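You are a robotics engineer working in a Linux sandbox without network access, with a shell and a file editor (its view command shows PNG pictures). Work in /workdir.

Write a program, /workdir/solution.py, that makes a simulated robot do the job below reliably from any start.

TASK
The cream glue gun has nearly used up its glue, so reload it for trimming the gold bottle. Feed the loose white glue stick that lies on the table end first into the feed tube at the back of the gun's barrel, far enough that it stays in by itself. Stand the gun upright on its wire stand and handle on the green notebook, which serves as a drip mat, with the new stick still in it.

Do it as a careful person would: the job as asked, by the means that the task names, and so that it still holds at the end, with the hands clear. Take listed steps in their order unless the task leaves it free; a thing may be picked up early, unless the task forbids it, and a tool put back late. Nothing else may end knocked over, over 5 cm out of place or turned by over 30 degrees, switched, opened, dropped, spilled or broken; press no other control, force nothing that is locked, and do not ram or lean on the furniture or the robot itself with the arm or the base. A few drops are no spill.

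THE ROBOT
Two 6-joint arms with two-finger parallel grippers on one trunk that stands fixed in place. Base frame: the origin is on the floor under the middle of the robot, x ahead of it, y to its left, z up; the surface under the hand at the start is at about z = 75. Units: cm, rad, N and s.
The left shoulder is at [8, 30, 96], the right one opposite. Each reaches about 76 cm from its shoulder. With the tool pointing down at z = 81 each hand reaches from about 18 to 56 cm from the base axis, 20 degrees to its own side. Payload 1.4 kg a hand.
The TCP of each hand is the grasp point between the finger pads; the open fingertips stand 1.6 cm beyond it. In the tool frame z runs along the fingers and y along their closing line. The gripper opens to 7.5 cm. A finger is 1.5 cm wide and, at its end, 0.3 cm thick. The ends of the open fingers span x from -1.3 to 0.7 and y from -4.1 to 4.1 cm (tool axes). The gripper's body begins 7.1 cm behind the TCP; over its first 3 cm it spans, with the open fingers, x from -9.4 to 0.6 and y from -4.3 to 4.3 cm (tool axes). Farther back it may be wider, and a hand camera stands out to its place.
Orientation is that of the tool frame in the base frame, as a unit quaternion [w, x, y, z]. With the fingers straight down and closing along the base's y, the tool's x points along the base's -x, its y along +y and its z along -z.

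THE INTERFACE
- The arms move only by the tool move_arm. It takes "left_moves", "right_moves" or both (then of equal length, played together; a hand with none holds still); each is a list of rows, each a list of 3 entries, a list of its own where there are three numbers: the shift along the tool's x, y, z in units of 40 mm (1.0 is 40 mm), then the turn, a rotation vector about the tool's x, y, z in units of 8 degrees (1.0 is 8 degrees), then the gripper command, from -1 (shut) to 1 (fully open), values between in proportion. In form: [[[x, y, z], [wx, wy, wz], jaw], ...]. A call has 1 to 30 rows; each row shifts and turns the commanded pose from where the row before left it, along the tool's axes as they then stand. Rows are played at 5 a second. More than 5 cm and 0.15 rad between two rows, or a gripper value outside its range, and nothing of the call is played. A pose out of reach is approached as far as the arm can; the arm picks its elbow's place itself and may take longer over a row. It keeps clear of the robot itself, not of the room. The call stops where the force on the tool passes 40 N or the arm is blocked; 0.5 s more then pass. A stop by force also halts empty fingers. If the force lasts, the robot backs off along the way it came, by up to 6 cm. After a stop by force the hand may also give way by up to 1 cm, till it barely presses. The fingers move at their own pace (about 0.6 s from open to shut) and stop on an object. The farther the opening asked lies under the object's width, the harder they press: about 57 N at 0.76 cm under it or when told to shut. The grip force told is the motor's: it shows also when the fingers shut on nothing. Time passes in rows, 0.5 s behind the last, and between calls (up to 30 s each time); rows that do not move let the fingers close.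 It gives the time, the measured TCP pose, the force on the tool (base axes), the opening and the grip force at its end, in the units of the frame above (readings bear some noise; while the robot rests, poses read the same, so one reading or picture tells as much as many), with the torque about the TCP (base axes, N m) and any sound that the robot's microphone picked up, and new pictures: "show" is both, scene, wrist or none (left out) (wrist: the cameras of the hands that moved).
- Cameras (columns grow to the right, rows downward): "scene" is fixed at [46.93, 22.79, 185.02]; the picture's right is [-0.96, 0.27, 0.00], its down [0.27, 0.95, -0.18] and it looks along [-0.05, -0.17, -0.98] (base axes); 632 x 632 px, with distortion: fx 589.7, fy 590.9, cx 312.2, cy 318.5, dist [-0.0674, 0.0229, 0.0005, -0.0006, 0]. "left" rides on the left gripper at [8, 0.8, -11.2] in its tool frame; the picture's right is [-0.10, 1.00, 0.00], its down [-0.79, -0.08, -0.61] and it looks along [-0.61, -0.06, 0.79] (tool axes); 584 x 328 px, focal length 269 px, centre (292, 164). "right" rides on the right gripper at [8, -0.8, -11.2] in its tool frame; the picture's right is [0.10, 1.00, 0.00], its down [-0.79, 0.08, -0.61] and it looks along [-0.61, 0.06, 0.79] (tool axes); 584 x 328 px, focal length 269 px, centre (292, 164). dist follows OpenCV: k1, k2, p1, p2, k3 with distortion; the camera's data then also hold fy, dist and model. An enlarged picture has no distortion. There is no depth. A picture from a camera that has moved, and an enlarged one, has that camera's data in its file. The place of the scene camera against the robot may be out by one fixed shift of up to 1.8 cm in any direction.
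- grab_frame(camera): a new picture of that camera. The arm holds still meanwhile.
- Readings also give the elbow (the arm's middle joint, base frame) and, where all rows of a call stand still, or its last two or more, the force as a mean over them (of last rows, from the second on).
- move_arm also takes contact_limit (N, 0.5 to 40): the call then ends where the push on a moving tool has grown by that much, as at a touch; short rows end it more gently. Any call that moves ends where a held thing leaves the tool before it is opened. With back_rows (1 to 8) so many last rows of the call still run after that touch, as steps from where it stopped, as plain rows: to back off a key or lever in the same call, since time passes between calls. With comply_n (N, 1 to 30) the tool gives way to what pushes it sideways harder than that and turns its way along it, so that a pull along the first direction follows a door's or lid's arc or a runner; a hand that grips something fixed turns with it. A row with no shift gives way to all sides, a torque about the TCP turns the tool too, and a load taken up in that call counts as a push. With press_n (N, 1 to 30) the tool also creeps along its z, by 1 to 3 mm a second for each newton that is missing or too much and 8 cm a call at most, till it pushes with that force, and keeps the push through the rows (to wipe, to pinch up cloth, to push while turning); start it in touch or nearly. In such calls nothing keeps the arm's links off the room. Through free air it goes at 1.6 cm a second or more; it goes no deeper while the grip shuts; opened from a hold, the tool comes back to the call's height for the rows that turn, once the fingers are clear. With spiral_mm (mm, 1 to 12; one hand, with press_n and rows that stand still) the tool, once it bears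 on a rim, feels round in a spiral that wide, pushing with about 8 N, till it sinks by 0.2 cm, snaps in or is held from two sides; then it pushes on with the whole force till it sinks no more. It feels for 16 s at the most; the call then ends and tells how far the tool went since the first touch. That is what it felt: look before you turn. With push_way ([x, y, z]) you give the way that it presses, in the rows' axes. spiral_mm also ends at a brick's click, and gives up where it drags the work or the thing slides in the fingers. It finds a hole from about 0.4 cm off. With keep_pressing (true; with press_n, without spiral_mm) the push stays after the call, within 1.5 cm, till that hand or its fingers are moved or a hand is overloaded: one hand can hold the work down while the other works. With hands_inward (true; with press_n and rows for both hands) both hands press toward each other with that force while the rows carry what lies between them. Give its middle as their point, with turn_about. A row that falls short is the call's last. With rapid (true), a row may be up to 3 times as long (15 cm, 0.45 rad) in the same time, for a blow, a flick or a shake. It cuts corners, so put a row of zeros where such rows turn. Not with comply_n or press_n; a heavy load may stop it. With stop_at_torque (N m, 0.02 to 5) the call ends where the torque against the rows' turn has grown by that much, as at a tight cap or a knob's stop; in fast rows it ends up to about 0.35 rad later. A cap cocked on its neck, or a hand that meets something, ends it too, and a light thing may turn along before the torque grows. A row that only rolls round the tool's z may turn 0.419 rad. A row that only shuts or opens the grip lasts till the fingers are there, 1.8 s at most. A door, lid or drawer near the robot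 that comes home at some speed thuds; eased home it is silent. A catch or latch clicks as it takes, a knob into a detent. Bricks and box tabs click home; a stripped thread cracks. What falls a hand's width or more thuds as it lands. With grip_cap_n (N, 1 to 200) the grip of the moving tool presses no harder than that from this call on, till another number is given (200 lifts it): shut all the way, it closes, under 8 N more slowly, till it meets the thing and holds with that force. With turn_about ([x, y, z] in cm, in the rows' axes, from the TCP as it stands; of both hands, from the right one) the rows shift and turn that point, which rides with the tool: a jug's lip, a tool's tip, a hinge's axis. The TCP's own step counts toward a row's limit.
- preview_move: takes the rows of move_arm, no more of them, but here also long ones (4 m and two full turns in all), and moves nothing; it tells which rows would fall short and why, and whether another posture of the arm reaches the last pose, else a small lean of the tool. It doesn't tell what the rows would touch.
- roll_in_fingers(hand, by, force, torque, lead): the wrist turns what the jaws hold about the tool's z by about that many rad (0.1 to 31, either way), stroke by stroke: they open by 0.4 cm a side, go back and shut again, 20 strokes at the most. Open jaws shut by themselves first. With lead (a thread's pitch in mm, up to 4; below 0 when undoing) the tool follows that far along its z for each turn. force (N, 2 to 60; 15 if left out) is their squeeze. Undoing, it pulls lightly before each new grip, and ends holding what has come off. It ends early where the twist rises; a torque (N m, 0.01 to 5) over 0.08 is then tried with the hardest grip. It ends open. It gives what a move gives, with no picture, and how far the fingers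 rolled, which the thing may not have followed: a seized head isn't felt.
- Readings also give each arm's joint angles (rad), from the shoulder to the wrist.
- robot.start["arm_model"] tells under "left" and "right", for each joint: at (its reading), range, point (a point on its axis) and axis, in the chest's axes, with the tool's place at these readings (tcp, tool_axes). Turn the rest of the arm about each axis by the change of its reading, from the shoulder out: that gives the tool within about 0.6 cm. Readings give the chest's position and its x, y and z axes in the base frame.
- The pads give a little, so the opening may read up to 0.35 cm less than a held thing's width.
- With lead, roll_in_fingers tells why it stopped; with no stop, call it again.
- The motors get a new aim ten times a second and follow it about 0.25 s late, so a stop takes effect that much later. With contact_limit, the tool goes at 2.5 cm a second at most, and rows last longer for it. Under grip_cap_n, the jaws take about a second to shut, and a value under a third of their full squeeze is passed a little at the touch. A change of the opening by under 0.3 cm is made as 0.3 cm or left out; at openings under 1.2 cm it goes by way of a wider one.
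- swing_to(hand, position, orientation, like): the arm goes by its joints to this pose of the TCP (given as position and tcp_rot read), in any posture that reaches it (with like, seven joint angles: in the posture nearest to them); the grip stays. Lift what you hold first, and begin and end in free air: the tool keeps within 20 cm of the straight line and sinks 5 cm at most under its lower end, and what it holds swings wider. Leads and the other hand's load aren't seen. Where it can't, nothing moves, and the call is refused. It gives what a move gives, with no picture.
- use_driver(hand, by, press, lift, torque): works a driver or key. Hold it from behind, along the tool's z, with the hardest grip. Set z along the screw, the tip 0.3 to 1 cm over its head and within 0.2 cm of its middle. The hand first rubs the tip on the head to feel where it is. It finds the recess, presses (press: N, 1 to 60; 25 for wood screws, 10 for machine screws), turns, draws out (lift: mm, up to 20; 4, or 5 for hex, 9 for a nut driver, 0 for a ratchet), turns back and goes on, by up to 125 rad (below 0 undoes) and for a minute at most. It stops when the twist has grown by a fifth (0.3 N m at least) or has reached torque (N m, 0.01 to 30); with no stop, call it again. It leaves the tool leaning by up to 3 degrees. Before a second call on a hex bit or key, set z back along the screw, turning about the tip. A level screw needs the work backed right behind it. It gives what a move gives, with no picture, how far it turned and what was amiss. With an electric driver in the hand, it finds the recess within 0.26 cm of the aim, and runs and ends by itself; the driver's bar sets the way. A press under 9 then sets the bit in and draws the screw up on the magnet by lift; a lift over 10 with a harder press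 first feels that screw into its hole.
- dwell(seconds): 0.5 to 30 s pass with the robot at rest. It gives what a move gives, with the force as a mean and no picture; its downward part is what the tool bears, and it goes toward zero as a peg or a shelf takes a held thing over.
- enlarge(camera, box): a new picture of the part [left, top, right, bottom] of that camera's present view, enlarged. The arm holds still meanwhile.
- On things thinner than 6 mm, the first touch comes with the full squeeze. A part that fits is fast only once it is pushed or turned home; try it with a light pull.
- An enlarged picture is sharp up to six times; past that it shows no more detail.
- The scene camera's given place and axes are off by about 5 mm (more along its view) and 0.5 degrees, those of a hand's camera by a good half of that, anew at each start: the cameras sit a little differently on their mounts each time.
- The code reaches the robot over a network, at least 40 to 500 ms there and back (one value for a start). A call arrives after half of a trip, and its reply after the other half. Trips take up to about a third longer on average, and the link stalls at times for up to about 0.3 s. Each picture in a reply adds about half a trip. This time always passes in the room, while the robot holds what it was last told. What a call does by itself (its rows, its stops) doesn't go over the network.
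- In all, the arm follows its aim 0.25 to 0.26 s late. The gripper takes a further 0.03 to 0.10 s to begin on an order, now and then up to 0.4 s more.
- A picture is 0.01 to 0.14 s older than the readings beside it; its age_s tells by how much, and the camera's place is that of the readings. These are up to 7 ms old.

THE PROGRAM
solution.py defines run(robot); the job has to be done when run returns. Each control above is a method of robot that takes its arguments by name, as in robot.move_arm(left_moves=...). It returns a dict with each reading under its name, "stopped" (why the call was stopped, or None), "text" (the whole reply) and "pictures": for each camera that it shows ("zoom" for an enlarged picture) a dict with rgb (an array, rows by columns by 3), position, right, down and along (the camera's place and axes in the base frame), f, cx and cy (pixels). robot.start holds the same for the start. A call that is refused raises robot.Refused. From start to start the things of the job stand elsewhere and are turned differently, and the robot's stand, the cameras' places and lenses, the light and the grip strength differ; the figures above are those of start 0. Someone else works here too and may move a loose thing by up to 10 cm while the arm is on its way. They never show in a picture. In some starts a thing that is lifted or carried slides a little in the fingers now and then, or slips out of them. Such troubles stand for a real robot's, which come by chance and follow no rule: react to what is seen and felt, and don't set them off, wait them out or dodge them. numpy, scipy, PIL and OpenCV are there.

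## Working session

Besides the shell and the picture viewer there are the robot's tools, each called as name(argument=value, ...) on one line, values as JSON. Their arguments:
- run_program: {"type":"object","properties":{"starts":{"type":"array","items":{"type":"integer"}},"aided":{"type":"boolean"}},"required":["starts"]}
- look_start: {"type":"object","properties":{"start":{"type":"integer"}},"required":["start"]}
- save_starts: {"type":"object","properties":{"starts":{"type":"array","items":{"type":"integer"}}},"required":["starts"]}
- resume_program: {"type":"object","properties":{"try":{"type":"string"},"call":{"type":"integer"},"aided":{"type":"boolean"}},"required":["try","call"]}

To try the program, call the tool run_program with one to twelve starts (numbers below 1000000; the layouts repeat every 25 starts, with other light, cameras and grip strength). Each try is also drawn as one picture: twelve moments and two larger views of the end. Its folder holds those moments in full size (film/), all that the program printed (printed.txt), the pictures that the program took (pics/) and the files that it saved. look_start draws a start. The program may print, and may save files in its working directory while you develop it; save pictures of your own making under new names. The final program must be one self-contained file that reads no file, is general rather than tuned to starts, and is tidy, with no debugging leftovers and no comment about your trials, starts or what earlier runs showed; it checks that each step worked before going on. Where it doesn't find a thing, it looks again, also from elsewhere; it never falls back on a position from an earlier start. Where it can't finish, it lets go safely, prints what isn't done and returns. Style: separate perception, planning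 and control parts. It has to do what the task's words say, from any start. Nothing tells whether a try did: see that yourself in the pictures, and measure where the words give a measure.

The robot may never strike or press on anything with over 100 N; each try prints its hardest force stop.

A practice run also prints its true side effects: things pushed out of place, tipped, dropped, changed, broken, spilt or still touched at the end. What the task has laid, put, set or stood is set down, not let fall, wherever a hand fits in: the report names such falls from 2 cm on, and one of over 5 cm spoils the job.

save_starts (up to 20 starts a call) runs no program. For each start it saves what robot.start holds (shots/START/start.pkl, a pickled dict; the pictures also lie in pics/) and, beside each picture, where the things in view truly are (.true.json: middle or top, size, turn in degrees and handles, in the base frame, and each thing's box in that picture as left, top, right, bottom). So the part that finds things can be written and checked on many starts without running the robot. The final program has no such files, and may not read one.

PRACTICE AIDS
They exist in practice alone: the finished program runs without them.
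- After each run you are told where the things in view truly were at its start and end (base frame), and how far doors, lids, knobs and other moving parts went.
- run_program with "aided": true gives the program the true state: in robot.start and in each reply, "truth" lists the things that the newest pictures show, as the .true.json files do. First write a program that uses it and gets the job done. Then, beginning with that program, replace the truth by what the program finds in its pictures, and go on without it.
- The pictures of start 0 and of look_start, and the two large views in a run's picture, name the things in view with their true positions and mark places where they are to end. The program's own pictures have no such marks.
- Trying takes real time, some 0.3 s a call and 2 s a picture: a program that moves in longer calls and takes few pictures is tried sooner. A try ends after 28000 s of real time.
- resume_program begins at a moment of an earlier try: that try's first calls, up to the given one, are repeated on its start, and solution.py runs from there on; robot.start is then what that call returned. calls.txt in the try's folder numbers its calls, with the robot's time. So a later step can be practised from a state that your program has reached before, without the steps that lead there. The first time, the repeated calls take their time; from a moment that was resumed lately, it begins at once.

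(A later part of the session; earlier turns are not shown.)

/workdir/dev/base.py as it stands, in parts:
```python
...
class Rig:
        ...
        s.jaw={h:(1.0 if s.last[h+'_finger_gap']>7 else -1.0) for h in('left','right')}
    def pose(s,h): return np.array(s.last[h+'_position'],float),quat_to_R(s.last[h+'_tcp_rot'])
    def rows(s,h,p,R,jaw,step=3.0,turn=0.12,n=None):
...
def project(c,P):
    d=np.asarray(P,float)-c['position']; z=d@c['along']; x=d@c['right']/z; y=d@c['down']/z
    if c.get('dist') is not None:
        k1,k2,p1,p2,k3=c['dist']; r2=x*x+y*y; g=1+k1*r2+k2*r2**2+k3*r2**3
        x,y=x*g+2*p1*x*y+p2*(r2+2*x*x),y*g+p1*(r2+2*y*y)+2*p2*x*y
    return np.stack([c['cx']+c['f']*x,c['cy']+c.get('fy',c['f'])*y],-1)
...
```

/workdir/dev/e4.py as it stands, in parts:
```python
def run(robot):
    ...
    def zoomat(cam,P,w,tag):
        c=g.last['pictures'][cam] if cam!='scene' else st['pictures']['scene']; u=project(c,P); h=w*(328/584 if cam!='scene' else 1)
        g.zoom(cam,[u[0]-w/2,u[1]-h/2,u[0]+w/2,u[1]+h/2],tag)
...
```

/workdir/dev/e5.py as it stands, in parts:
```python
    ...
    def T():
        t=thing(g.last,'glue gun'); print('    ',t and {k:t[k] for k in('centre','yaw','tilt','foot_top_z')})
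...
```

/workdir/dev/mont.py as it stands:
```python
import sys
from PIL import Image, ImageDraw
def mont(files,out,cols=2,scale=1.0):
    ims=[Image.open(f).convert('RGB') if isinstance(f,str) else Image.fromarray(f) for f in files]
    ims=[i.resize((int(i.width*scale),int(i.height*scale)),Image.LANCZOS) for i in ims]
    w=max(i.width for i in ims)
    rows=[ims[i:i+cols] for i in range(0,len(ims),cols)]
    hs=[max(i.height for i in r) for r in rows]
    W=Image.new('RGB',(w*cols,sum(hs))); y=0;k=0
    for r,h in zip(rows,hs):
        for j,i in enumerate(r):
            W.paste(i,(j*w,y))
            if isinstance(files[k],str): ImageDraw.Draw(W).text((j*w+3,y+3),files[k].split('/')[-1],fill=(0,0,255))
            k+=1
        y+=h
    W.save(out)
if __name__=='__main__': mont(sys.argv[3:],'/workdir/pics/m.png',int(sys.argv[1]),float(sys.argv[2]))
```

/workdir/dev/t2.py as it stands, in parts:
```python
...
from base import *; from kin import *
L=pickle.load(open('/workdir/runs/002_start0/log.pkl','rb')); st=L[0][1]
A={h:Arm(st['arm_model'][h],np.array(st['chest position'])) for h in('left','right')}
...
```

run_program(starts=[0,6], aided=true)

```text
start 0: the program ran to its end; ended at 25 s after 13 calls; force stops 0; side effects: none; picture: runs/006_start0/film.png
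truly, at the start (base frame, cm): glue stick middle [50.0, -27.0, 75.5], turned 0.0 degrees; glue gun feed tube top [57.0, -6.2, 84.9], turned 0.0 degrees; glue gun middle [57.0, -7.3, 81.4], turned -90.0 degrees; notebook middle [54.6, 34.2, 75.6], turned 164.0 degrees; glue gun trigger middle [57.0, -8.4, 79.4], slid to -0.0 (shut 0.0, open 1.4); wooden gift tag middle [64.5, -39.0, 75.1], turned -78.0 degrees; red satin ribbon middle [70.0, -26.6, 75.2], its own corners [[58.4, -25.2, 75.0], [58.7, -28.9, 75.0], [81.4, -27.5, 75.7], [81.4, -24.2, 75.1]], 100% lying open; gold rhinestone strip middle [71.4, -20.9, 75.1], its own corners [[60.1, -21.8, 75.1], [60.3, -23.2, 75.1], [82.9, -20.7, 75.1], [82.7, -19.2, 75.1]], 100% lying open; box lid middle [67.5, -51.0, 80.2], turned -84.0 degrees; wire stand middle [57.0, -0.8, 76.0], turned to -0.0 degrees (shut 0.0, open 62.0); gift box middle [67.5, -51.0, 77.6], turned -84.0 degrees; silver rhinestone strip middle [70.2, 8.0, 75.1], its own corners [[59.6, 11.7, 75.1], [59.2, 10.2, 75.1], [81.1, 5.1, 75.1], [81.5, 6.6, 75.1]], 100% lying open; gold rosette middle [77.5, -31.0, 75.4], turned -80.0 degrees; silver rosette middle [80.0, -35.5, 75.4], turned -60.0 degrees; glue stick cup middle [66.5, -63.5, 78.0], turned -90.0 degrees
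truly, at the end (base frame, cm): glue stick middle [50.0, -27.0, 75.5], turned 0.0 degrees; glue gun feed tube top [54.2, 32.9, 86.2], turned 6.0 degrees; glue gun middle [54.3, 31.9, 82.7], turned -84.0 degrees; notebook middle [54.6, 34.3, 75.6], turned 164.0 degrees; wooden gift tag middle [64.5, -39.0, 75.1], turned -78.0 degrees; paint dish middle [77.0, 52.0, 76.7], turned -90.0 degrees; red satin ribbon middle [65.3, -13.5, 75.4], its own corners [[56.4, -5.7, 75.0], [54.7, -8.7, 75.1], [74.3, -20.9, 75.4], [76.1, -18.2, 75.1]], 100% lying open; silver rhinestone strip middle [70.2, 8.0, 75.1], its own corners [[59.6, 11.7, 75.1], [59.2, 10.2, 75.1], [81.1, 5.1, 75.1], [81.5, 6.6, 75.1]], 100% lying open; box lid middle [67.5, -51.0, 80.2], turned -84.0 degrees; gift box middle [67.5, -51.0, 77.6], turned -84.0 degrees; gold bottle middle [84.8, 17.8, 78.2], turned -90.0 degrees; gold paint lid middle [90.0, 50.0, 81.7], turned -102.0 degrees; gold paint jar middle [90.0, 50.0, 78.5], turned -102.0 degrees; gold rosette middle [77.5, -31.0, 75.4], turned -80.0 degrees; gold rhinestone strip middle [68.4, -2.6, 75.1], its own corners [[57.2, -4.5, 75.1], [57.5, -6.0, 75.1], [79.8, -1.1, 75.1], [79.4, 0.3, 75.1]], 100% lying open; silver rosette middle [80.0, -35.5, 75.4], turned -60.0 degrees
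truly, parts that move: glue gun trigger slides from 0 (shut) to 14 (open) mm: -0 at the start, -0 to -0 on the way, -0 at the end; wire stand turns from 0 (shut) to 62 (open) degrees: -0 at the start, -0 to 0.1 on the way, -0 at the end
        l t=4.8 pos [56.48  2.88 90.55] err [0.15 0.28 0.28] [0.3 0.1 0.8] F [-13.4, 3.2, -0.3] gap 7.5 0.0 
     {'centre': [57.0, -7.3, 81.4], 'yaw': -90.0, 'tilt': 0, 'foot_top_z': [75.0, 87.8]}
pre        l t=5.9 pos [56.58 -0.69 86.76] err [-0.05  0.09  0.61] [-0.5 -0.2 -0.3] F [-6.1, 2.2, 1.5] gap 7.5 0.0 
     {'centre': [57.0, -7.3, 81.4], 'yaw': -90.0, 'tilt': 0, 'foot_top_z': [75.0, 87.8]}
in         l t=7.8 pos [56.88 -4.76 84.05] err [-0.12  0.24  0.55] [-0.3  0.  -0.2] F [-7.9, 3.8, 0.7] gap 7.5 0.1 
     {'centre': [57.0, -7.3, 81.4], 'yaw': -90.0, 'tilt': 0, 'foot_top_z': [75.0, 87.8]}
shut       l t=9.4 pos [57.09 -4.89 84.18] err [0.09 0.11 0.68] [-0.5 -0.7 -0.3] F [-2.5, 1.0, 1.6] gap 3.54 56.7 
     {'centre': [57.0, -7.3, 81.4], 'yaw': -87.0, 'tilt': 1, 'foot_top_z': [75.0, 87.9]}
lift       l t=11.1 pos [56.06 -4.23 85.04] err [-0.94  0.77 -2.96] [2.  3.6 0.1] F [-9.9, 3.4, -3.9] gap 3.54 56.7 
     {'centre': [55.8, -6.5, 82.0], 'yaw': -87.0, 'tilt': 6, 'foot_top_z': [74.9, 89.1]}
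10 0.07685729609958902
carry      l t=17.1 pos [54.33 34.32 86.97] err [-0.27  0.12 -0.83] [ 1.6  0.6 -0.2] F [6.9, 3.9, -1.4] gap 3.54 56.6 
     {'centre': [54.2, 32.1, 83.8], 'yaw': -84.0, 'tilt': 3, 'foot_top_z': [76.8, 90.8]}
down       l t=18.7 pos [54.35 34.35 86.07] err [-0.25  0.15  0.27] [ 0.8  0.6 -0.4] F [-12.2, -7.4, -0.6] gap 3.54 56.9 
     {'centre': [54.2, 32.1, 83.0], 'yaw': -84.0, 'tilt': 3, 'foot_top_z': [76.1, 89.8]}
down       l t=19.8 pos [54.55 34.12 85.8 ] err [-0.05 -0.08  1.  ] [-0.4 -0.   0. ] F [5.3, 3.5, 1.2] gap 3.54 56.8 
     {'centre': [54.4, 31.9, 82.8], 'yaw': -83.0, 'tilt': 2, 'foot_top_z': [76.2, 89.3]}
down       l t=20.6 pos [54.55 34.11 85.72] err [-0.05 -0.09  1.42] [-0.6 -0.1  0.1] F [-1.1, -0.5, 4.4] gap 3.54 57.1 
     {'centre': [54.4, 31.8, 82.8], 'yaw': -83.0, 'tilt': 2, 'foot_top_z': [76.3, 89.2]}
down       l t=21.4 pos [54.57 34.11 85.7 ] err [-0.03 -0.09  1.9 ] [-0.5 -0.2  0.2] F [-0.7, 0.4, 6.6] gap 3.54 56.2 
     {'centre': [54.4, 31.8, 82.7], 'yaw': -83.0, 'tilt': 2, 'foot_top_z': [76.3, 89.2]}
open       l t=23.8 pos [54.49 34.12 85.83] err [-0.11 -0.08  2.03] [-0.7  0.1  0.1] F [-0.8, -0.3, -0.6] gap 7.5 0.2 
     {'centre': [54.3, 31.9, 82.7], 'yaw': -84.0, 'tilt': 0, 'foot_top_z': [76.3, 89.1]}
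back       l t=24.9 pos [54.34 35.34 85.94] err [ 0.77 -4.71 -4.57] [-0.3 -0.8  0.2] F [-3.4, -2.3, -0.2] gap 7.5 0.0 
     {'centre': [54.3, 31.9, 82.7], 'yaw': -84.0, 'tilt': 0, 'foot_top_z': [76.3, 89.1]}

start 6: the program ran to its end; ended at 25 s after 13 calls; force stops 0; side effects: glue gun tipped; notebook was pushed out of place; picture: runs/006_start6/film.png
truly, at the start (base frame, cm): glue stick middle [55.0, -27.0, 75.5], turned 0.0 degrees; glue gun feed tube top [62.0, -6.2, 84.9], turned 0.0 degrees; glue gun middle [62.0, -7.3, 81.4], turned -90.0 degrees; notebook middle [60.3, 31.1, 75.6], turned 91.0 degrees; heat switch middle [60.3, -9.5, 82.0], slid to 0.0 (shut 0.0, open 0.6); glue gun trigger middle [62.0, -8.4, 79.4], slid to -0.0 (shut 0.0, open 1.4); wooden gift tag middle [69.5, -39.0, 75.1], turned -78.0 degrees; red satin ribbon middle [75.0, -26.6, 75.2], its own corners [[63.4, -25.2, 75.0], [63.7, -28.9, 75.0], [86.4, -27.5, 75.7], [86.4, -24.2, 75.1]], 100% lying open; wire stand middle [62.0, -0.8, 76.0], turned to -0.0 degrees (shut 0.0, open 62.0); box lid middle [72.5, -51.0, 80.2], turned -84.0 degrees; gold rhinestone strip middle [76.4, -20.9, 75.1], its own corners [[65.1, -21.8, 75.1], [65.3, -23.2, 75.1], [87.9, -20.7, 75.1], [87.7, -19.2, 75.1]], 100% lying open; gift box middle [72.5, -51.0, 77.6], turned -84.0 degrees; silver rhinestone strip middle [75.2, 8.0, 75.1], its own corners [[64.6, 11.7, 75.1], [64.2, 10.2, 75.1], [86.1, 5.1, 75.1], [86.5, 6.6, 75.1]], 100% lying open; gold rosette middle [82.5, -31.0, 75.4], turned -80.0 degrees
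truly, at the end (base frame, cm): glue stick middle [55.0, -27.0, 75.5], turned 0.0 degrees; glue gun feed tube top [66.4, 31.9, 78.2], turned 77.0 degrees; glue gun middle [65.7, 28.4, 77.8], turned -28.0 degrees; notebook middle [61.3, 36.8, 75.6], turned 81.0 degrees; wire stand middle [55.9, 29.0, 77.6], turned to 61.6 degrees (shut 0.0, open 62.0); heat switch middle [67.9, 27.7, 79.4], slid to 0.0 (shut 0.0, open 0.6); glue gun trigger middle [65.9, 26.1, 77.5], slid to -0.0 (shut 0.0, open 1.4); silver rhinestone strip middle [75.9, 12.0, 75.1], its own corners [[66.0, 17.4, 75.1], [65.4, 16.0, 75.1], [85.8, 6.7, 75.1], [86.6, 8.0, 75.1]], 100% lying open; wooden gift tag middle [69.5, -39.0, 75.1], turned -78.0 degrees; paint dish middle [82.0, 52.0, 76.7], turned -90.0 degrees; box lid middle [72.5, -51.0, 80.2], turned -84.0 degrees; gift box middle [72.5, -51.0, 77.6], turned -84.0 degrees; gold bottle middle [89.8, 17.8, 78.2], turned -90.0 degrees; red satin ribbon middle [84.4, 1.9, 75.4], its own corners [[75.2, 9.4, 75.1], [73.6, 6.4, 75.1], [93.8, -5.0, 75.4], [95.5, -2.2, 75.1]], 100% lying open; gold rosette middle [82.5, -31.0, 75.4], turned -80.0 degrees
truly, parts that move: heat switch slides from 0 (shut) to 6 (open) mm: 0 at the start, 0 to 0 on the way, 0 at the end; glue gun trigger slides from 0 (shut) to 14 (open) mm: -0 at the start, -0 to -0 on the way, -0 at the end; wire stand turns from 0 (shut) to 62 (open) degrees: -0 at the start, -0 to 61.6 on the way, 61.6 at the end
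      l t=4.6 pos [59.91  2.81 90.55] err [-0.24  0.4   0.28] [0.5 0.3 0.9] F [-12.3, 3.0, 0.1] gap 7.5 0.1 
     {'centre': [62.0, -7.3, 81.4], 'yaw': -90.0, 'tilt': 0, 'foot_top_z': [75.0, 87.8]}
pre        l t=5.6 pos [60.74 -0.72 86.6 ] err [-0.23  0.17  0.45] [0.2 0.  0. ] F [-14.5, 5.1, 0.2] gap 7.5 0.1 
     {'centre': [62.0, -7.3, 81.4], 'yaw': -90.0, 'tilt': 0, 'foot_top_z': [75.0, 87.8]}
in         l t=7.5 pos [62.28 -4.86 84.38] err [0.28 0.14 0.88] [-0.4 -1.1 -0.1] F [0.7, -0.1, 0.6] gap 7.5 0.0 
     {'centre': [62.0, -7.3, 81.4], 'yaw': -90.0, 'tilt': 0, 'foot_top_z': [75.0, 87.8]}
shut       l t=9.3 pos [62.22 -4.93 83.95] err [0.22 0.07 0.45] [-0.2 -0.6  0.1] F [0.6, -0.7, 1.2] gap 3.56 56.2 
     {'centre': [61.9, -7.6, 81.6], 'yaw': -79.0, 'tilt': 10, 'foot_top_z': [74.8, 88.4]}
lift       l t=11.0 pos [61.85 -4.57 88.42] err [-0.15  0.43  0.42] [ 0.4 -0.2  0.6] F [-3.8, 2.8, 0.7] gap 3.56 56.4 
     {'centre': [61.1, -7.0, 83.8], 'yaw': -78.0, 'tilt': 13, 'foot_top_z': [76.4, 91.2]}
91.0 1.1446288210504685
carry      l t=16.7 pos [58.98 29.66 85.21] err [-1.32 -1.44 -2.59] [-1.3  4.6 -3. ] F [0.9, -2.2, -3.4] gap 3.56 56.1 
     {'centre': [61.0, 28.5, 82.8], 'yaw': -5.0, 'tilt': 13, 'foot_top_z': [75.8, 89.8]}
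down       l t=18.2 pos [59.29 29.65 85.11] err [-1.01 -1.45 -0.69] [-1.5  3.1 -2.8] F [-1.1, -1.6, 2.2] gap 3.56 56.8 
     {'centre': [61.4, 28.5, 82.9], 'yaw': -5.0, 'tilt': 13, 'foot_top_z': [76.2, 89.6]}
down       l t=19.2 pos [60.08 29.63 85.09] err [-0.22 -1.47  0.29] [-2.   0.8 -2.4] F [0.6, -2.5, 2.1] gap 3.56 56.0 
     {'centre': [62.3, 28.5, 83.0], 'yaw': -4.0, 'tilt': 14, 'foot_top_z': [75.9, 90.1]}
down       l t=20.2 pos [60.4  29.61 85.01] err [ 0.1  -1.49  0.71] [-2.2 -0.3 -2.4] F [-0.8, -0.8, 2.7] gap 3.56 56.5 
     {'centre': [62.7, 28.5, 83.0], 'yaw': -4.0, 'tilt': 14, 'foot_top_z': [75.7, 90.3]}
down       l t=21.1 pos [60.61 29.6  84.84] err [ 0.31 -1.5   1.04] [-2.3 -1.  -2.3] F [0.1, -1.9, 3.9] gap 3.56 56.1 
     {'centre': [63.0, 28.5, 82.9], 'yaw': -4.0, 'tilt': 14, 'foot_top_z': [75.4, 90.3]}
open       l t=22.9 pos [60.63 30.83 84.77] err [ 0.33 -0.27  0.97] [-0.4 -1.1 -0.5] F [-1.2, -0.4, 3.2] gap 7.5 0.0 
     {'centre': [65.7, 28.4, 77.8], 'yaw': -28.0, 'tilt': 84, 'foot_top_z': [74.9, 80.6]}
back       l t=24.7 pos [54.79 30.75 90.52] err [ 0.43 -0.25  0.01] [-0.2 -0.6 -0.3] F [5.3, -0.7, -1.1] gap 7.5 0.0 
     {'centre': [65.7, 28.4, 77.8], 'yaw': -28.0, 'tilt': 84, 'foot_top_z': [74.9, 80.6]}
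```

```bash
cd /workdir/runs; python3 /workdir/dev/mont.py 3 .9 $(ls 006_start0/pics/*scene.png | tail -4 | head -3) $(ls 006_start6/pics/*scene.png | tail -4 | head -3)  $(ls 006_start6/pics/*left.png | sed -n 4,6p); python3 -c "
import pickle
L=pickle.load(open('006_start0/log.pkl','rb'))
for t,r in L:
    if t in('lift','back'): print(t,[l for l in r['text'].split('\n') if 'reach' in l or 'left_joint' in l])
"
```

```text
lift ['left_joint angles: [0.431, 1.117, 0.0, 0.831, 0.599, 0.749, -0.75]']
back ['left_joint angles: [-0.353, 1.131, 0.0, 0.747, 1.527, 0.574, -1.895]', 'left hand out of reach, approached as far as the arm can: row 2 (row 2: joint 4 at its end (1 is at the shoulder); short by 0.8 cm and 0.0 rad)']
```

View /workdir/pics/m.png

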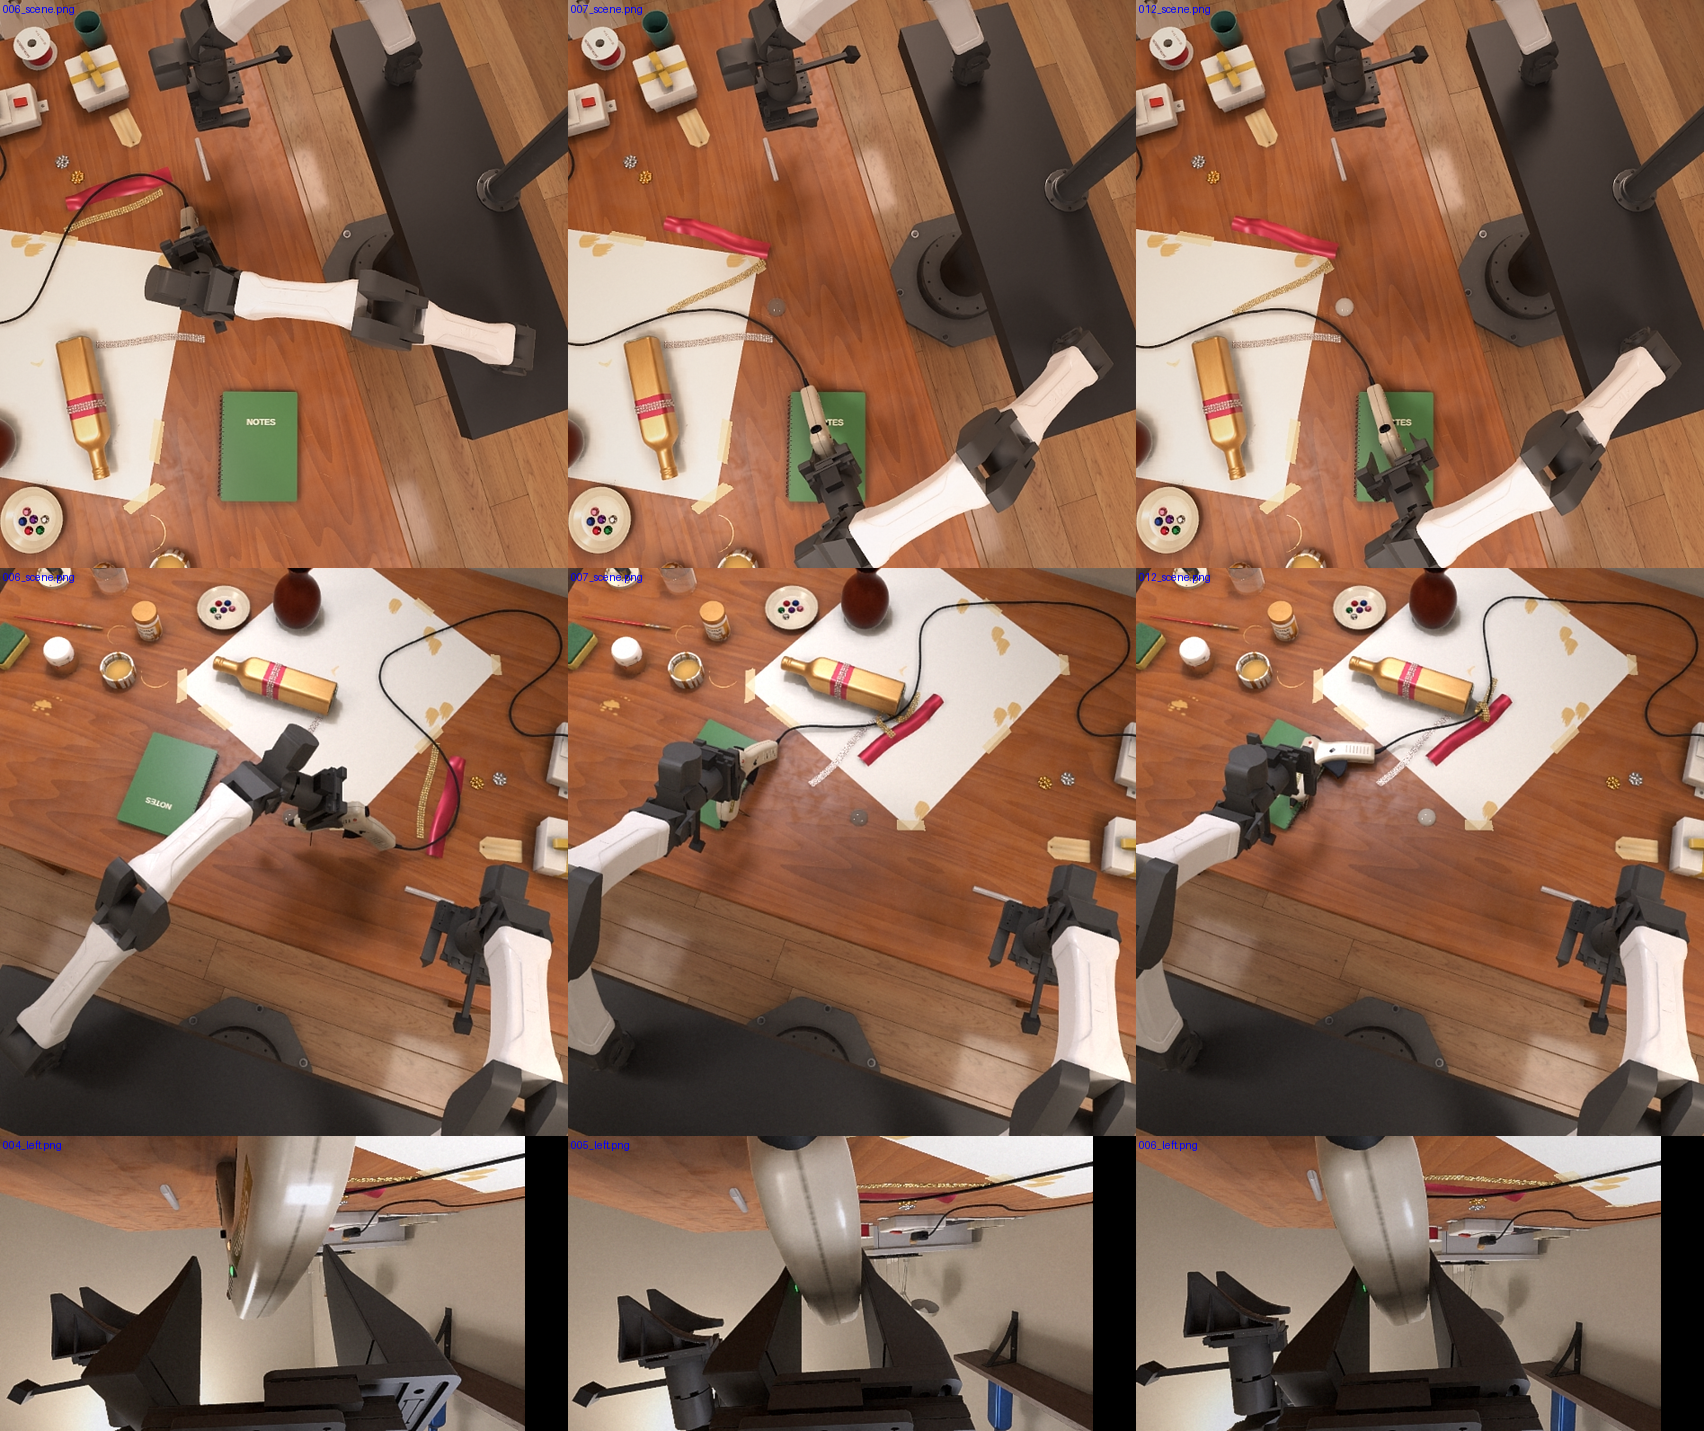

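```bash
cd /workdir
cat > dev/t5.py <<'EOF'
import sys; sys.path.insert(0,'/workdir/dev')
from base import *
D=dict(pickle.load(open('/workdir/runs/002_start0/log.pkl','rb')))
c=dict(D['side1z']['pictures']['zoom']); c['position']=c['position']+[0,-.05,1.05]
k=55; ys=np.arange(-11,16,1/k); zs=np.arange(14,-1,-1/k); Y,Z=np.meshgrid(ys,zs)
u=project(c,np.stack([np.full_like(Y,56.3),Y-9.63,Z+75],-1)).astype(np.float32)
im=cv2.remap(c['rgb'],u[...,0],u[...,1],cv2.INTER_CUBIC)
for y in range(-11,16):
    x=int((y+11)*k); im[::3,x]=(0,0,255); cv2.putText(im,str(y),(x+2,12),0,.45,(0,0,255))
for z in range(0,14):
    r=int((14-z)*k); im[r,::3]=(0,0,255); cv2.putText(im,str(z),(2,r-2),0,.45,(0,0,255))
cv2.imwrite('/workdir/pics/m.png',im[...,::-1])
EOF
python3 dev/t5.py
```

```text
(no output)
```

View /workdir/pics/m.png

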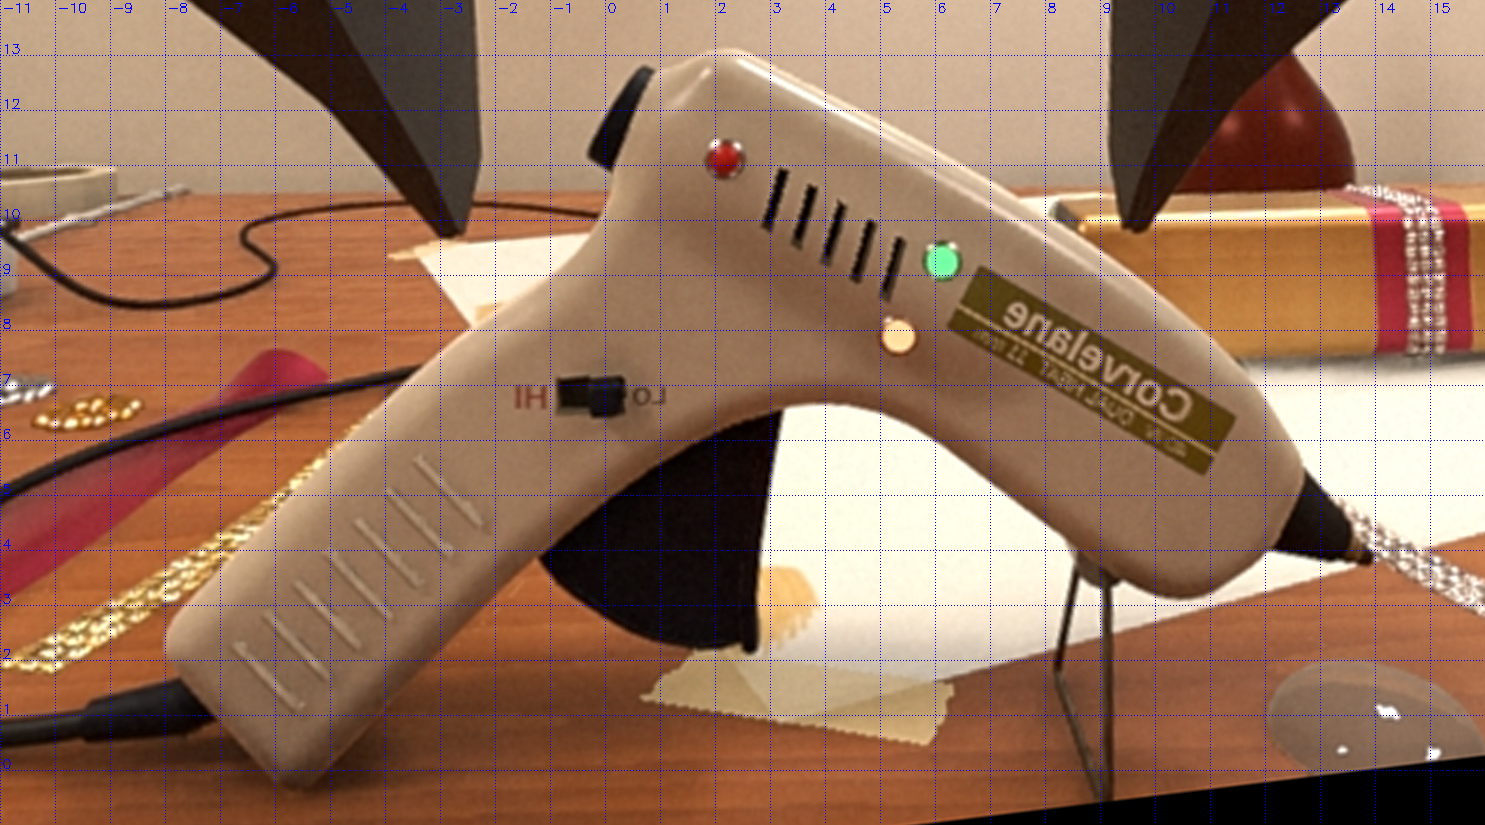

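```bash
cd /workdir; cat > dev/t6.py <<'EOF'
import sys; sys.path.insert(0,'/workdir/dev')
from base import *; from mont import mont
import json
ims=[]
for s in range(13):
    st=pickle.load(open(f'/workdir/shots/{s}/start.pkl','rb')); c=st['pictures']['scene']; T={t['name']:t for t in json.load(open(f'/workdir/shots/{s}/pics/000_scene.true.json'))['things']}
    gx=T['glue gun']['centre'][0]; im=c['rgb'].astype(float)
    b=T['glue gun']['box']; pts=np.array([[gx,-19.1,75.9],[gx,4.4,78.6],[gx-1.7,-5,85],[gx+1.7,-5,85],[gx-1.3,-17,77],[gx+1.3,-17,77],[gx-1.3,-7.5,87.5],[gx+1.3,-7.5,87.5],[gx-1.3,1.5,80],[gx+1.3,1.5,80]]); u=project(c,pts)
    off=np.array([b[0]+b[2],b[1]+b[3]])/2-(u.min(0)+u.max(0))/2
    X,Y=np.meshgrid(np.arange(38,70),np.arange(-40,45)); u=project(c,np.stack([X,Y,0*X+75],-1)).reshape(-1,2).astype(int); u=u[(u>0).all(1)&(u<631).all(1)]
    px=im[u[:,1],u[:,0]]; px=px[px[:,0]>1.8*px[:,2]]; wood=np.median(px,0)
    def col(P):
        u=(project(c,P)+off).round().astype(int)
        if (u<0).any() or (u>631).any(): return None
        v=np.log(im[u[1],u[0]]/wood); return np.round([v[0],v[1]-v[0],v[2]-v[0]],2)
    print(s,'off',(off*110/c['f']).round(1),wood,'gun',col([gx+.5,-4,86]),col([gx+.5,-14,81]),'paper',col([gx+8,-3,75]),'stick',col([gx-7,-24,75.6]))
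    u=(project(c,[gx-2,-12,78])).astype(int); r=int(25*c['f']/np.linalg.norm(c['position']-[gx,-12,78]))
    ims.append(cv2.resize(cv2.getRectSubPix(c['rgb'],(2*r,2*r),(int(u[0]),int(u[1]))),(380,380)))
mont(ims[:12],'/workdir/pics/m.png',4)
EOF
python3 dev/t6.py
```

```text
0 off [-0.5 -1. ] [158.  86.  51.] gun [0.29 0.47 0.83] [-0.04  0.38  0.64] paper [0.36 0.52 0.95] stick [0.15 0.44 0.87]
1 off [ 0.1 -1.4] [143.  81.  48.] gun [0.33 0.5  0.89] [0.01 0.4  0.72] paper [0.33 0.52 0.97] stick [0.18 0.45 0.91]
2 off [-0.   0.1] [128.  68.  38.] gun [0.28 0.49 0.93] [-0.12  0.37  0.7 ] paper [0.34 0.53 1.02] stick [0.22 0.45 0.92]
3 off [0.7 0.2] [127.  75.  46.] gun [0.29 0.45 0.86] [0.05 0.38 0.7 ] paper [0.36 0.53 0.96] stick [0.19 0.46 0.91]
4 off [ 0.5 -0.3] [128.  74.  45.] gun [0.39 0.46 0.85] [0.1  0.42 0.74] paper [0.48 0.52 0.96] stick [0.25 0.46 0.93]
5 off [ 0.3 -0.7] [156.  92.  58.] gun [0.26 0.46 0.81] [-0.02  0.39  0.66] paper [0.34 0.5  0.91] stick [0.26 0.44 0.85]
6 off [-1.1  0.7] [141.  82.  53.] gun [0.39 0.44 0.78] [0.08 0.39 0.66] paper [0.53 0.49 0.9 ] stick [0.29 0.43 0.81]
7 off [ 0.9 -0.1] [123.  69.  41.] gun [0.33 0.48 0.89] [-0.03  0.41  0.71] paper [0.41 0.53 1.  ] stick [0.26 0.47 0.95]
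8 off [ 0.2 -1.1] [163.  98.  62.] gun [0.34 0.45 0.76] [-0.03  0.35  0.6 ] paper [0.42 0.48 0.86] stick [0.23 0.44 0.83]
9 off [-1.  -0.8] [152.  87.  48.] gun [0.38 0.45 0.85] [0.13 0.41 0.74] paper [0.46 0.51 0.99] stick [0.26 0.45 0.93]
10 off [-0.4 -0.7] [127.  73.  47.] gun [0.34 0.47 0.82] [0.   0.4  0.67] paper [0.41 0.52 0.92] stick [0.26 0.44 0.85]
11 off [0.8 0.2] [162.  92.  55.] gun [0.31 0.45 0.8 ] [-0.04  0.36  0.66] paper [0.38 0.49 0.89] stick [0.19 0.43 0.86]
12 off [ 0.4 -1.3] [146.  82.  50.] gun [0.33 0.46 0.8 ] [-0.01  0.38  0.62] paper [0.38 0.51 0.91] stick [0.2  0.44 0.86]
```

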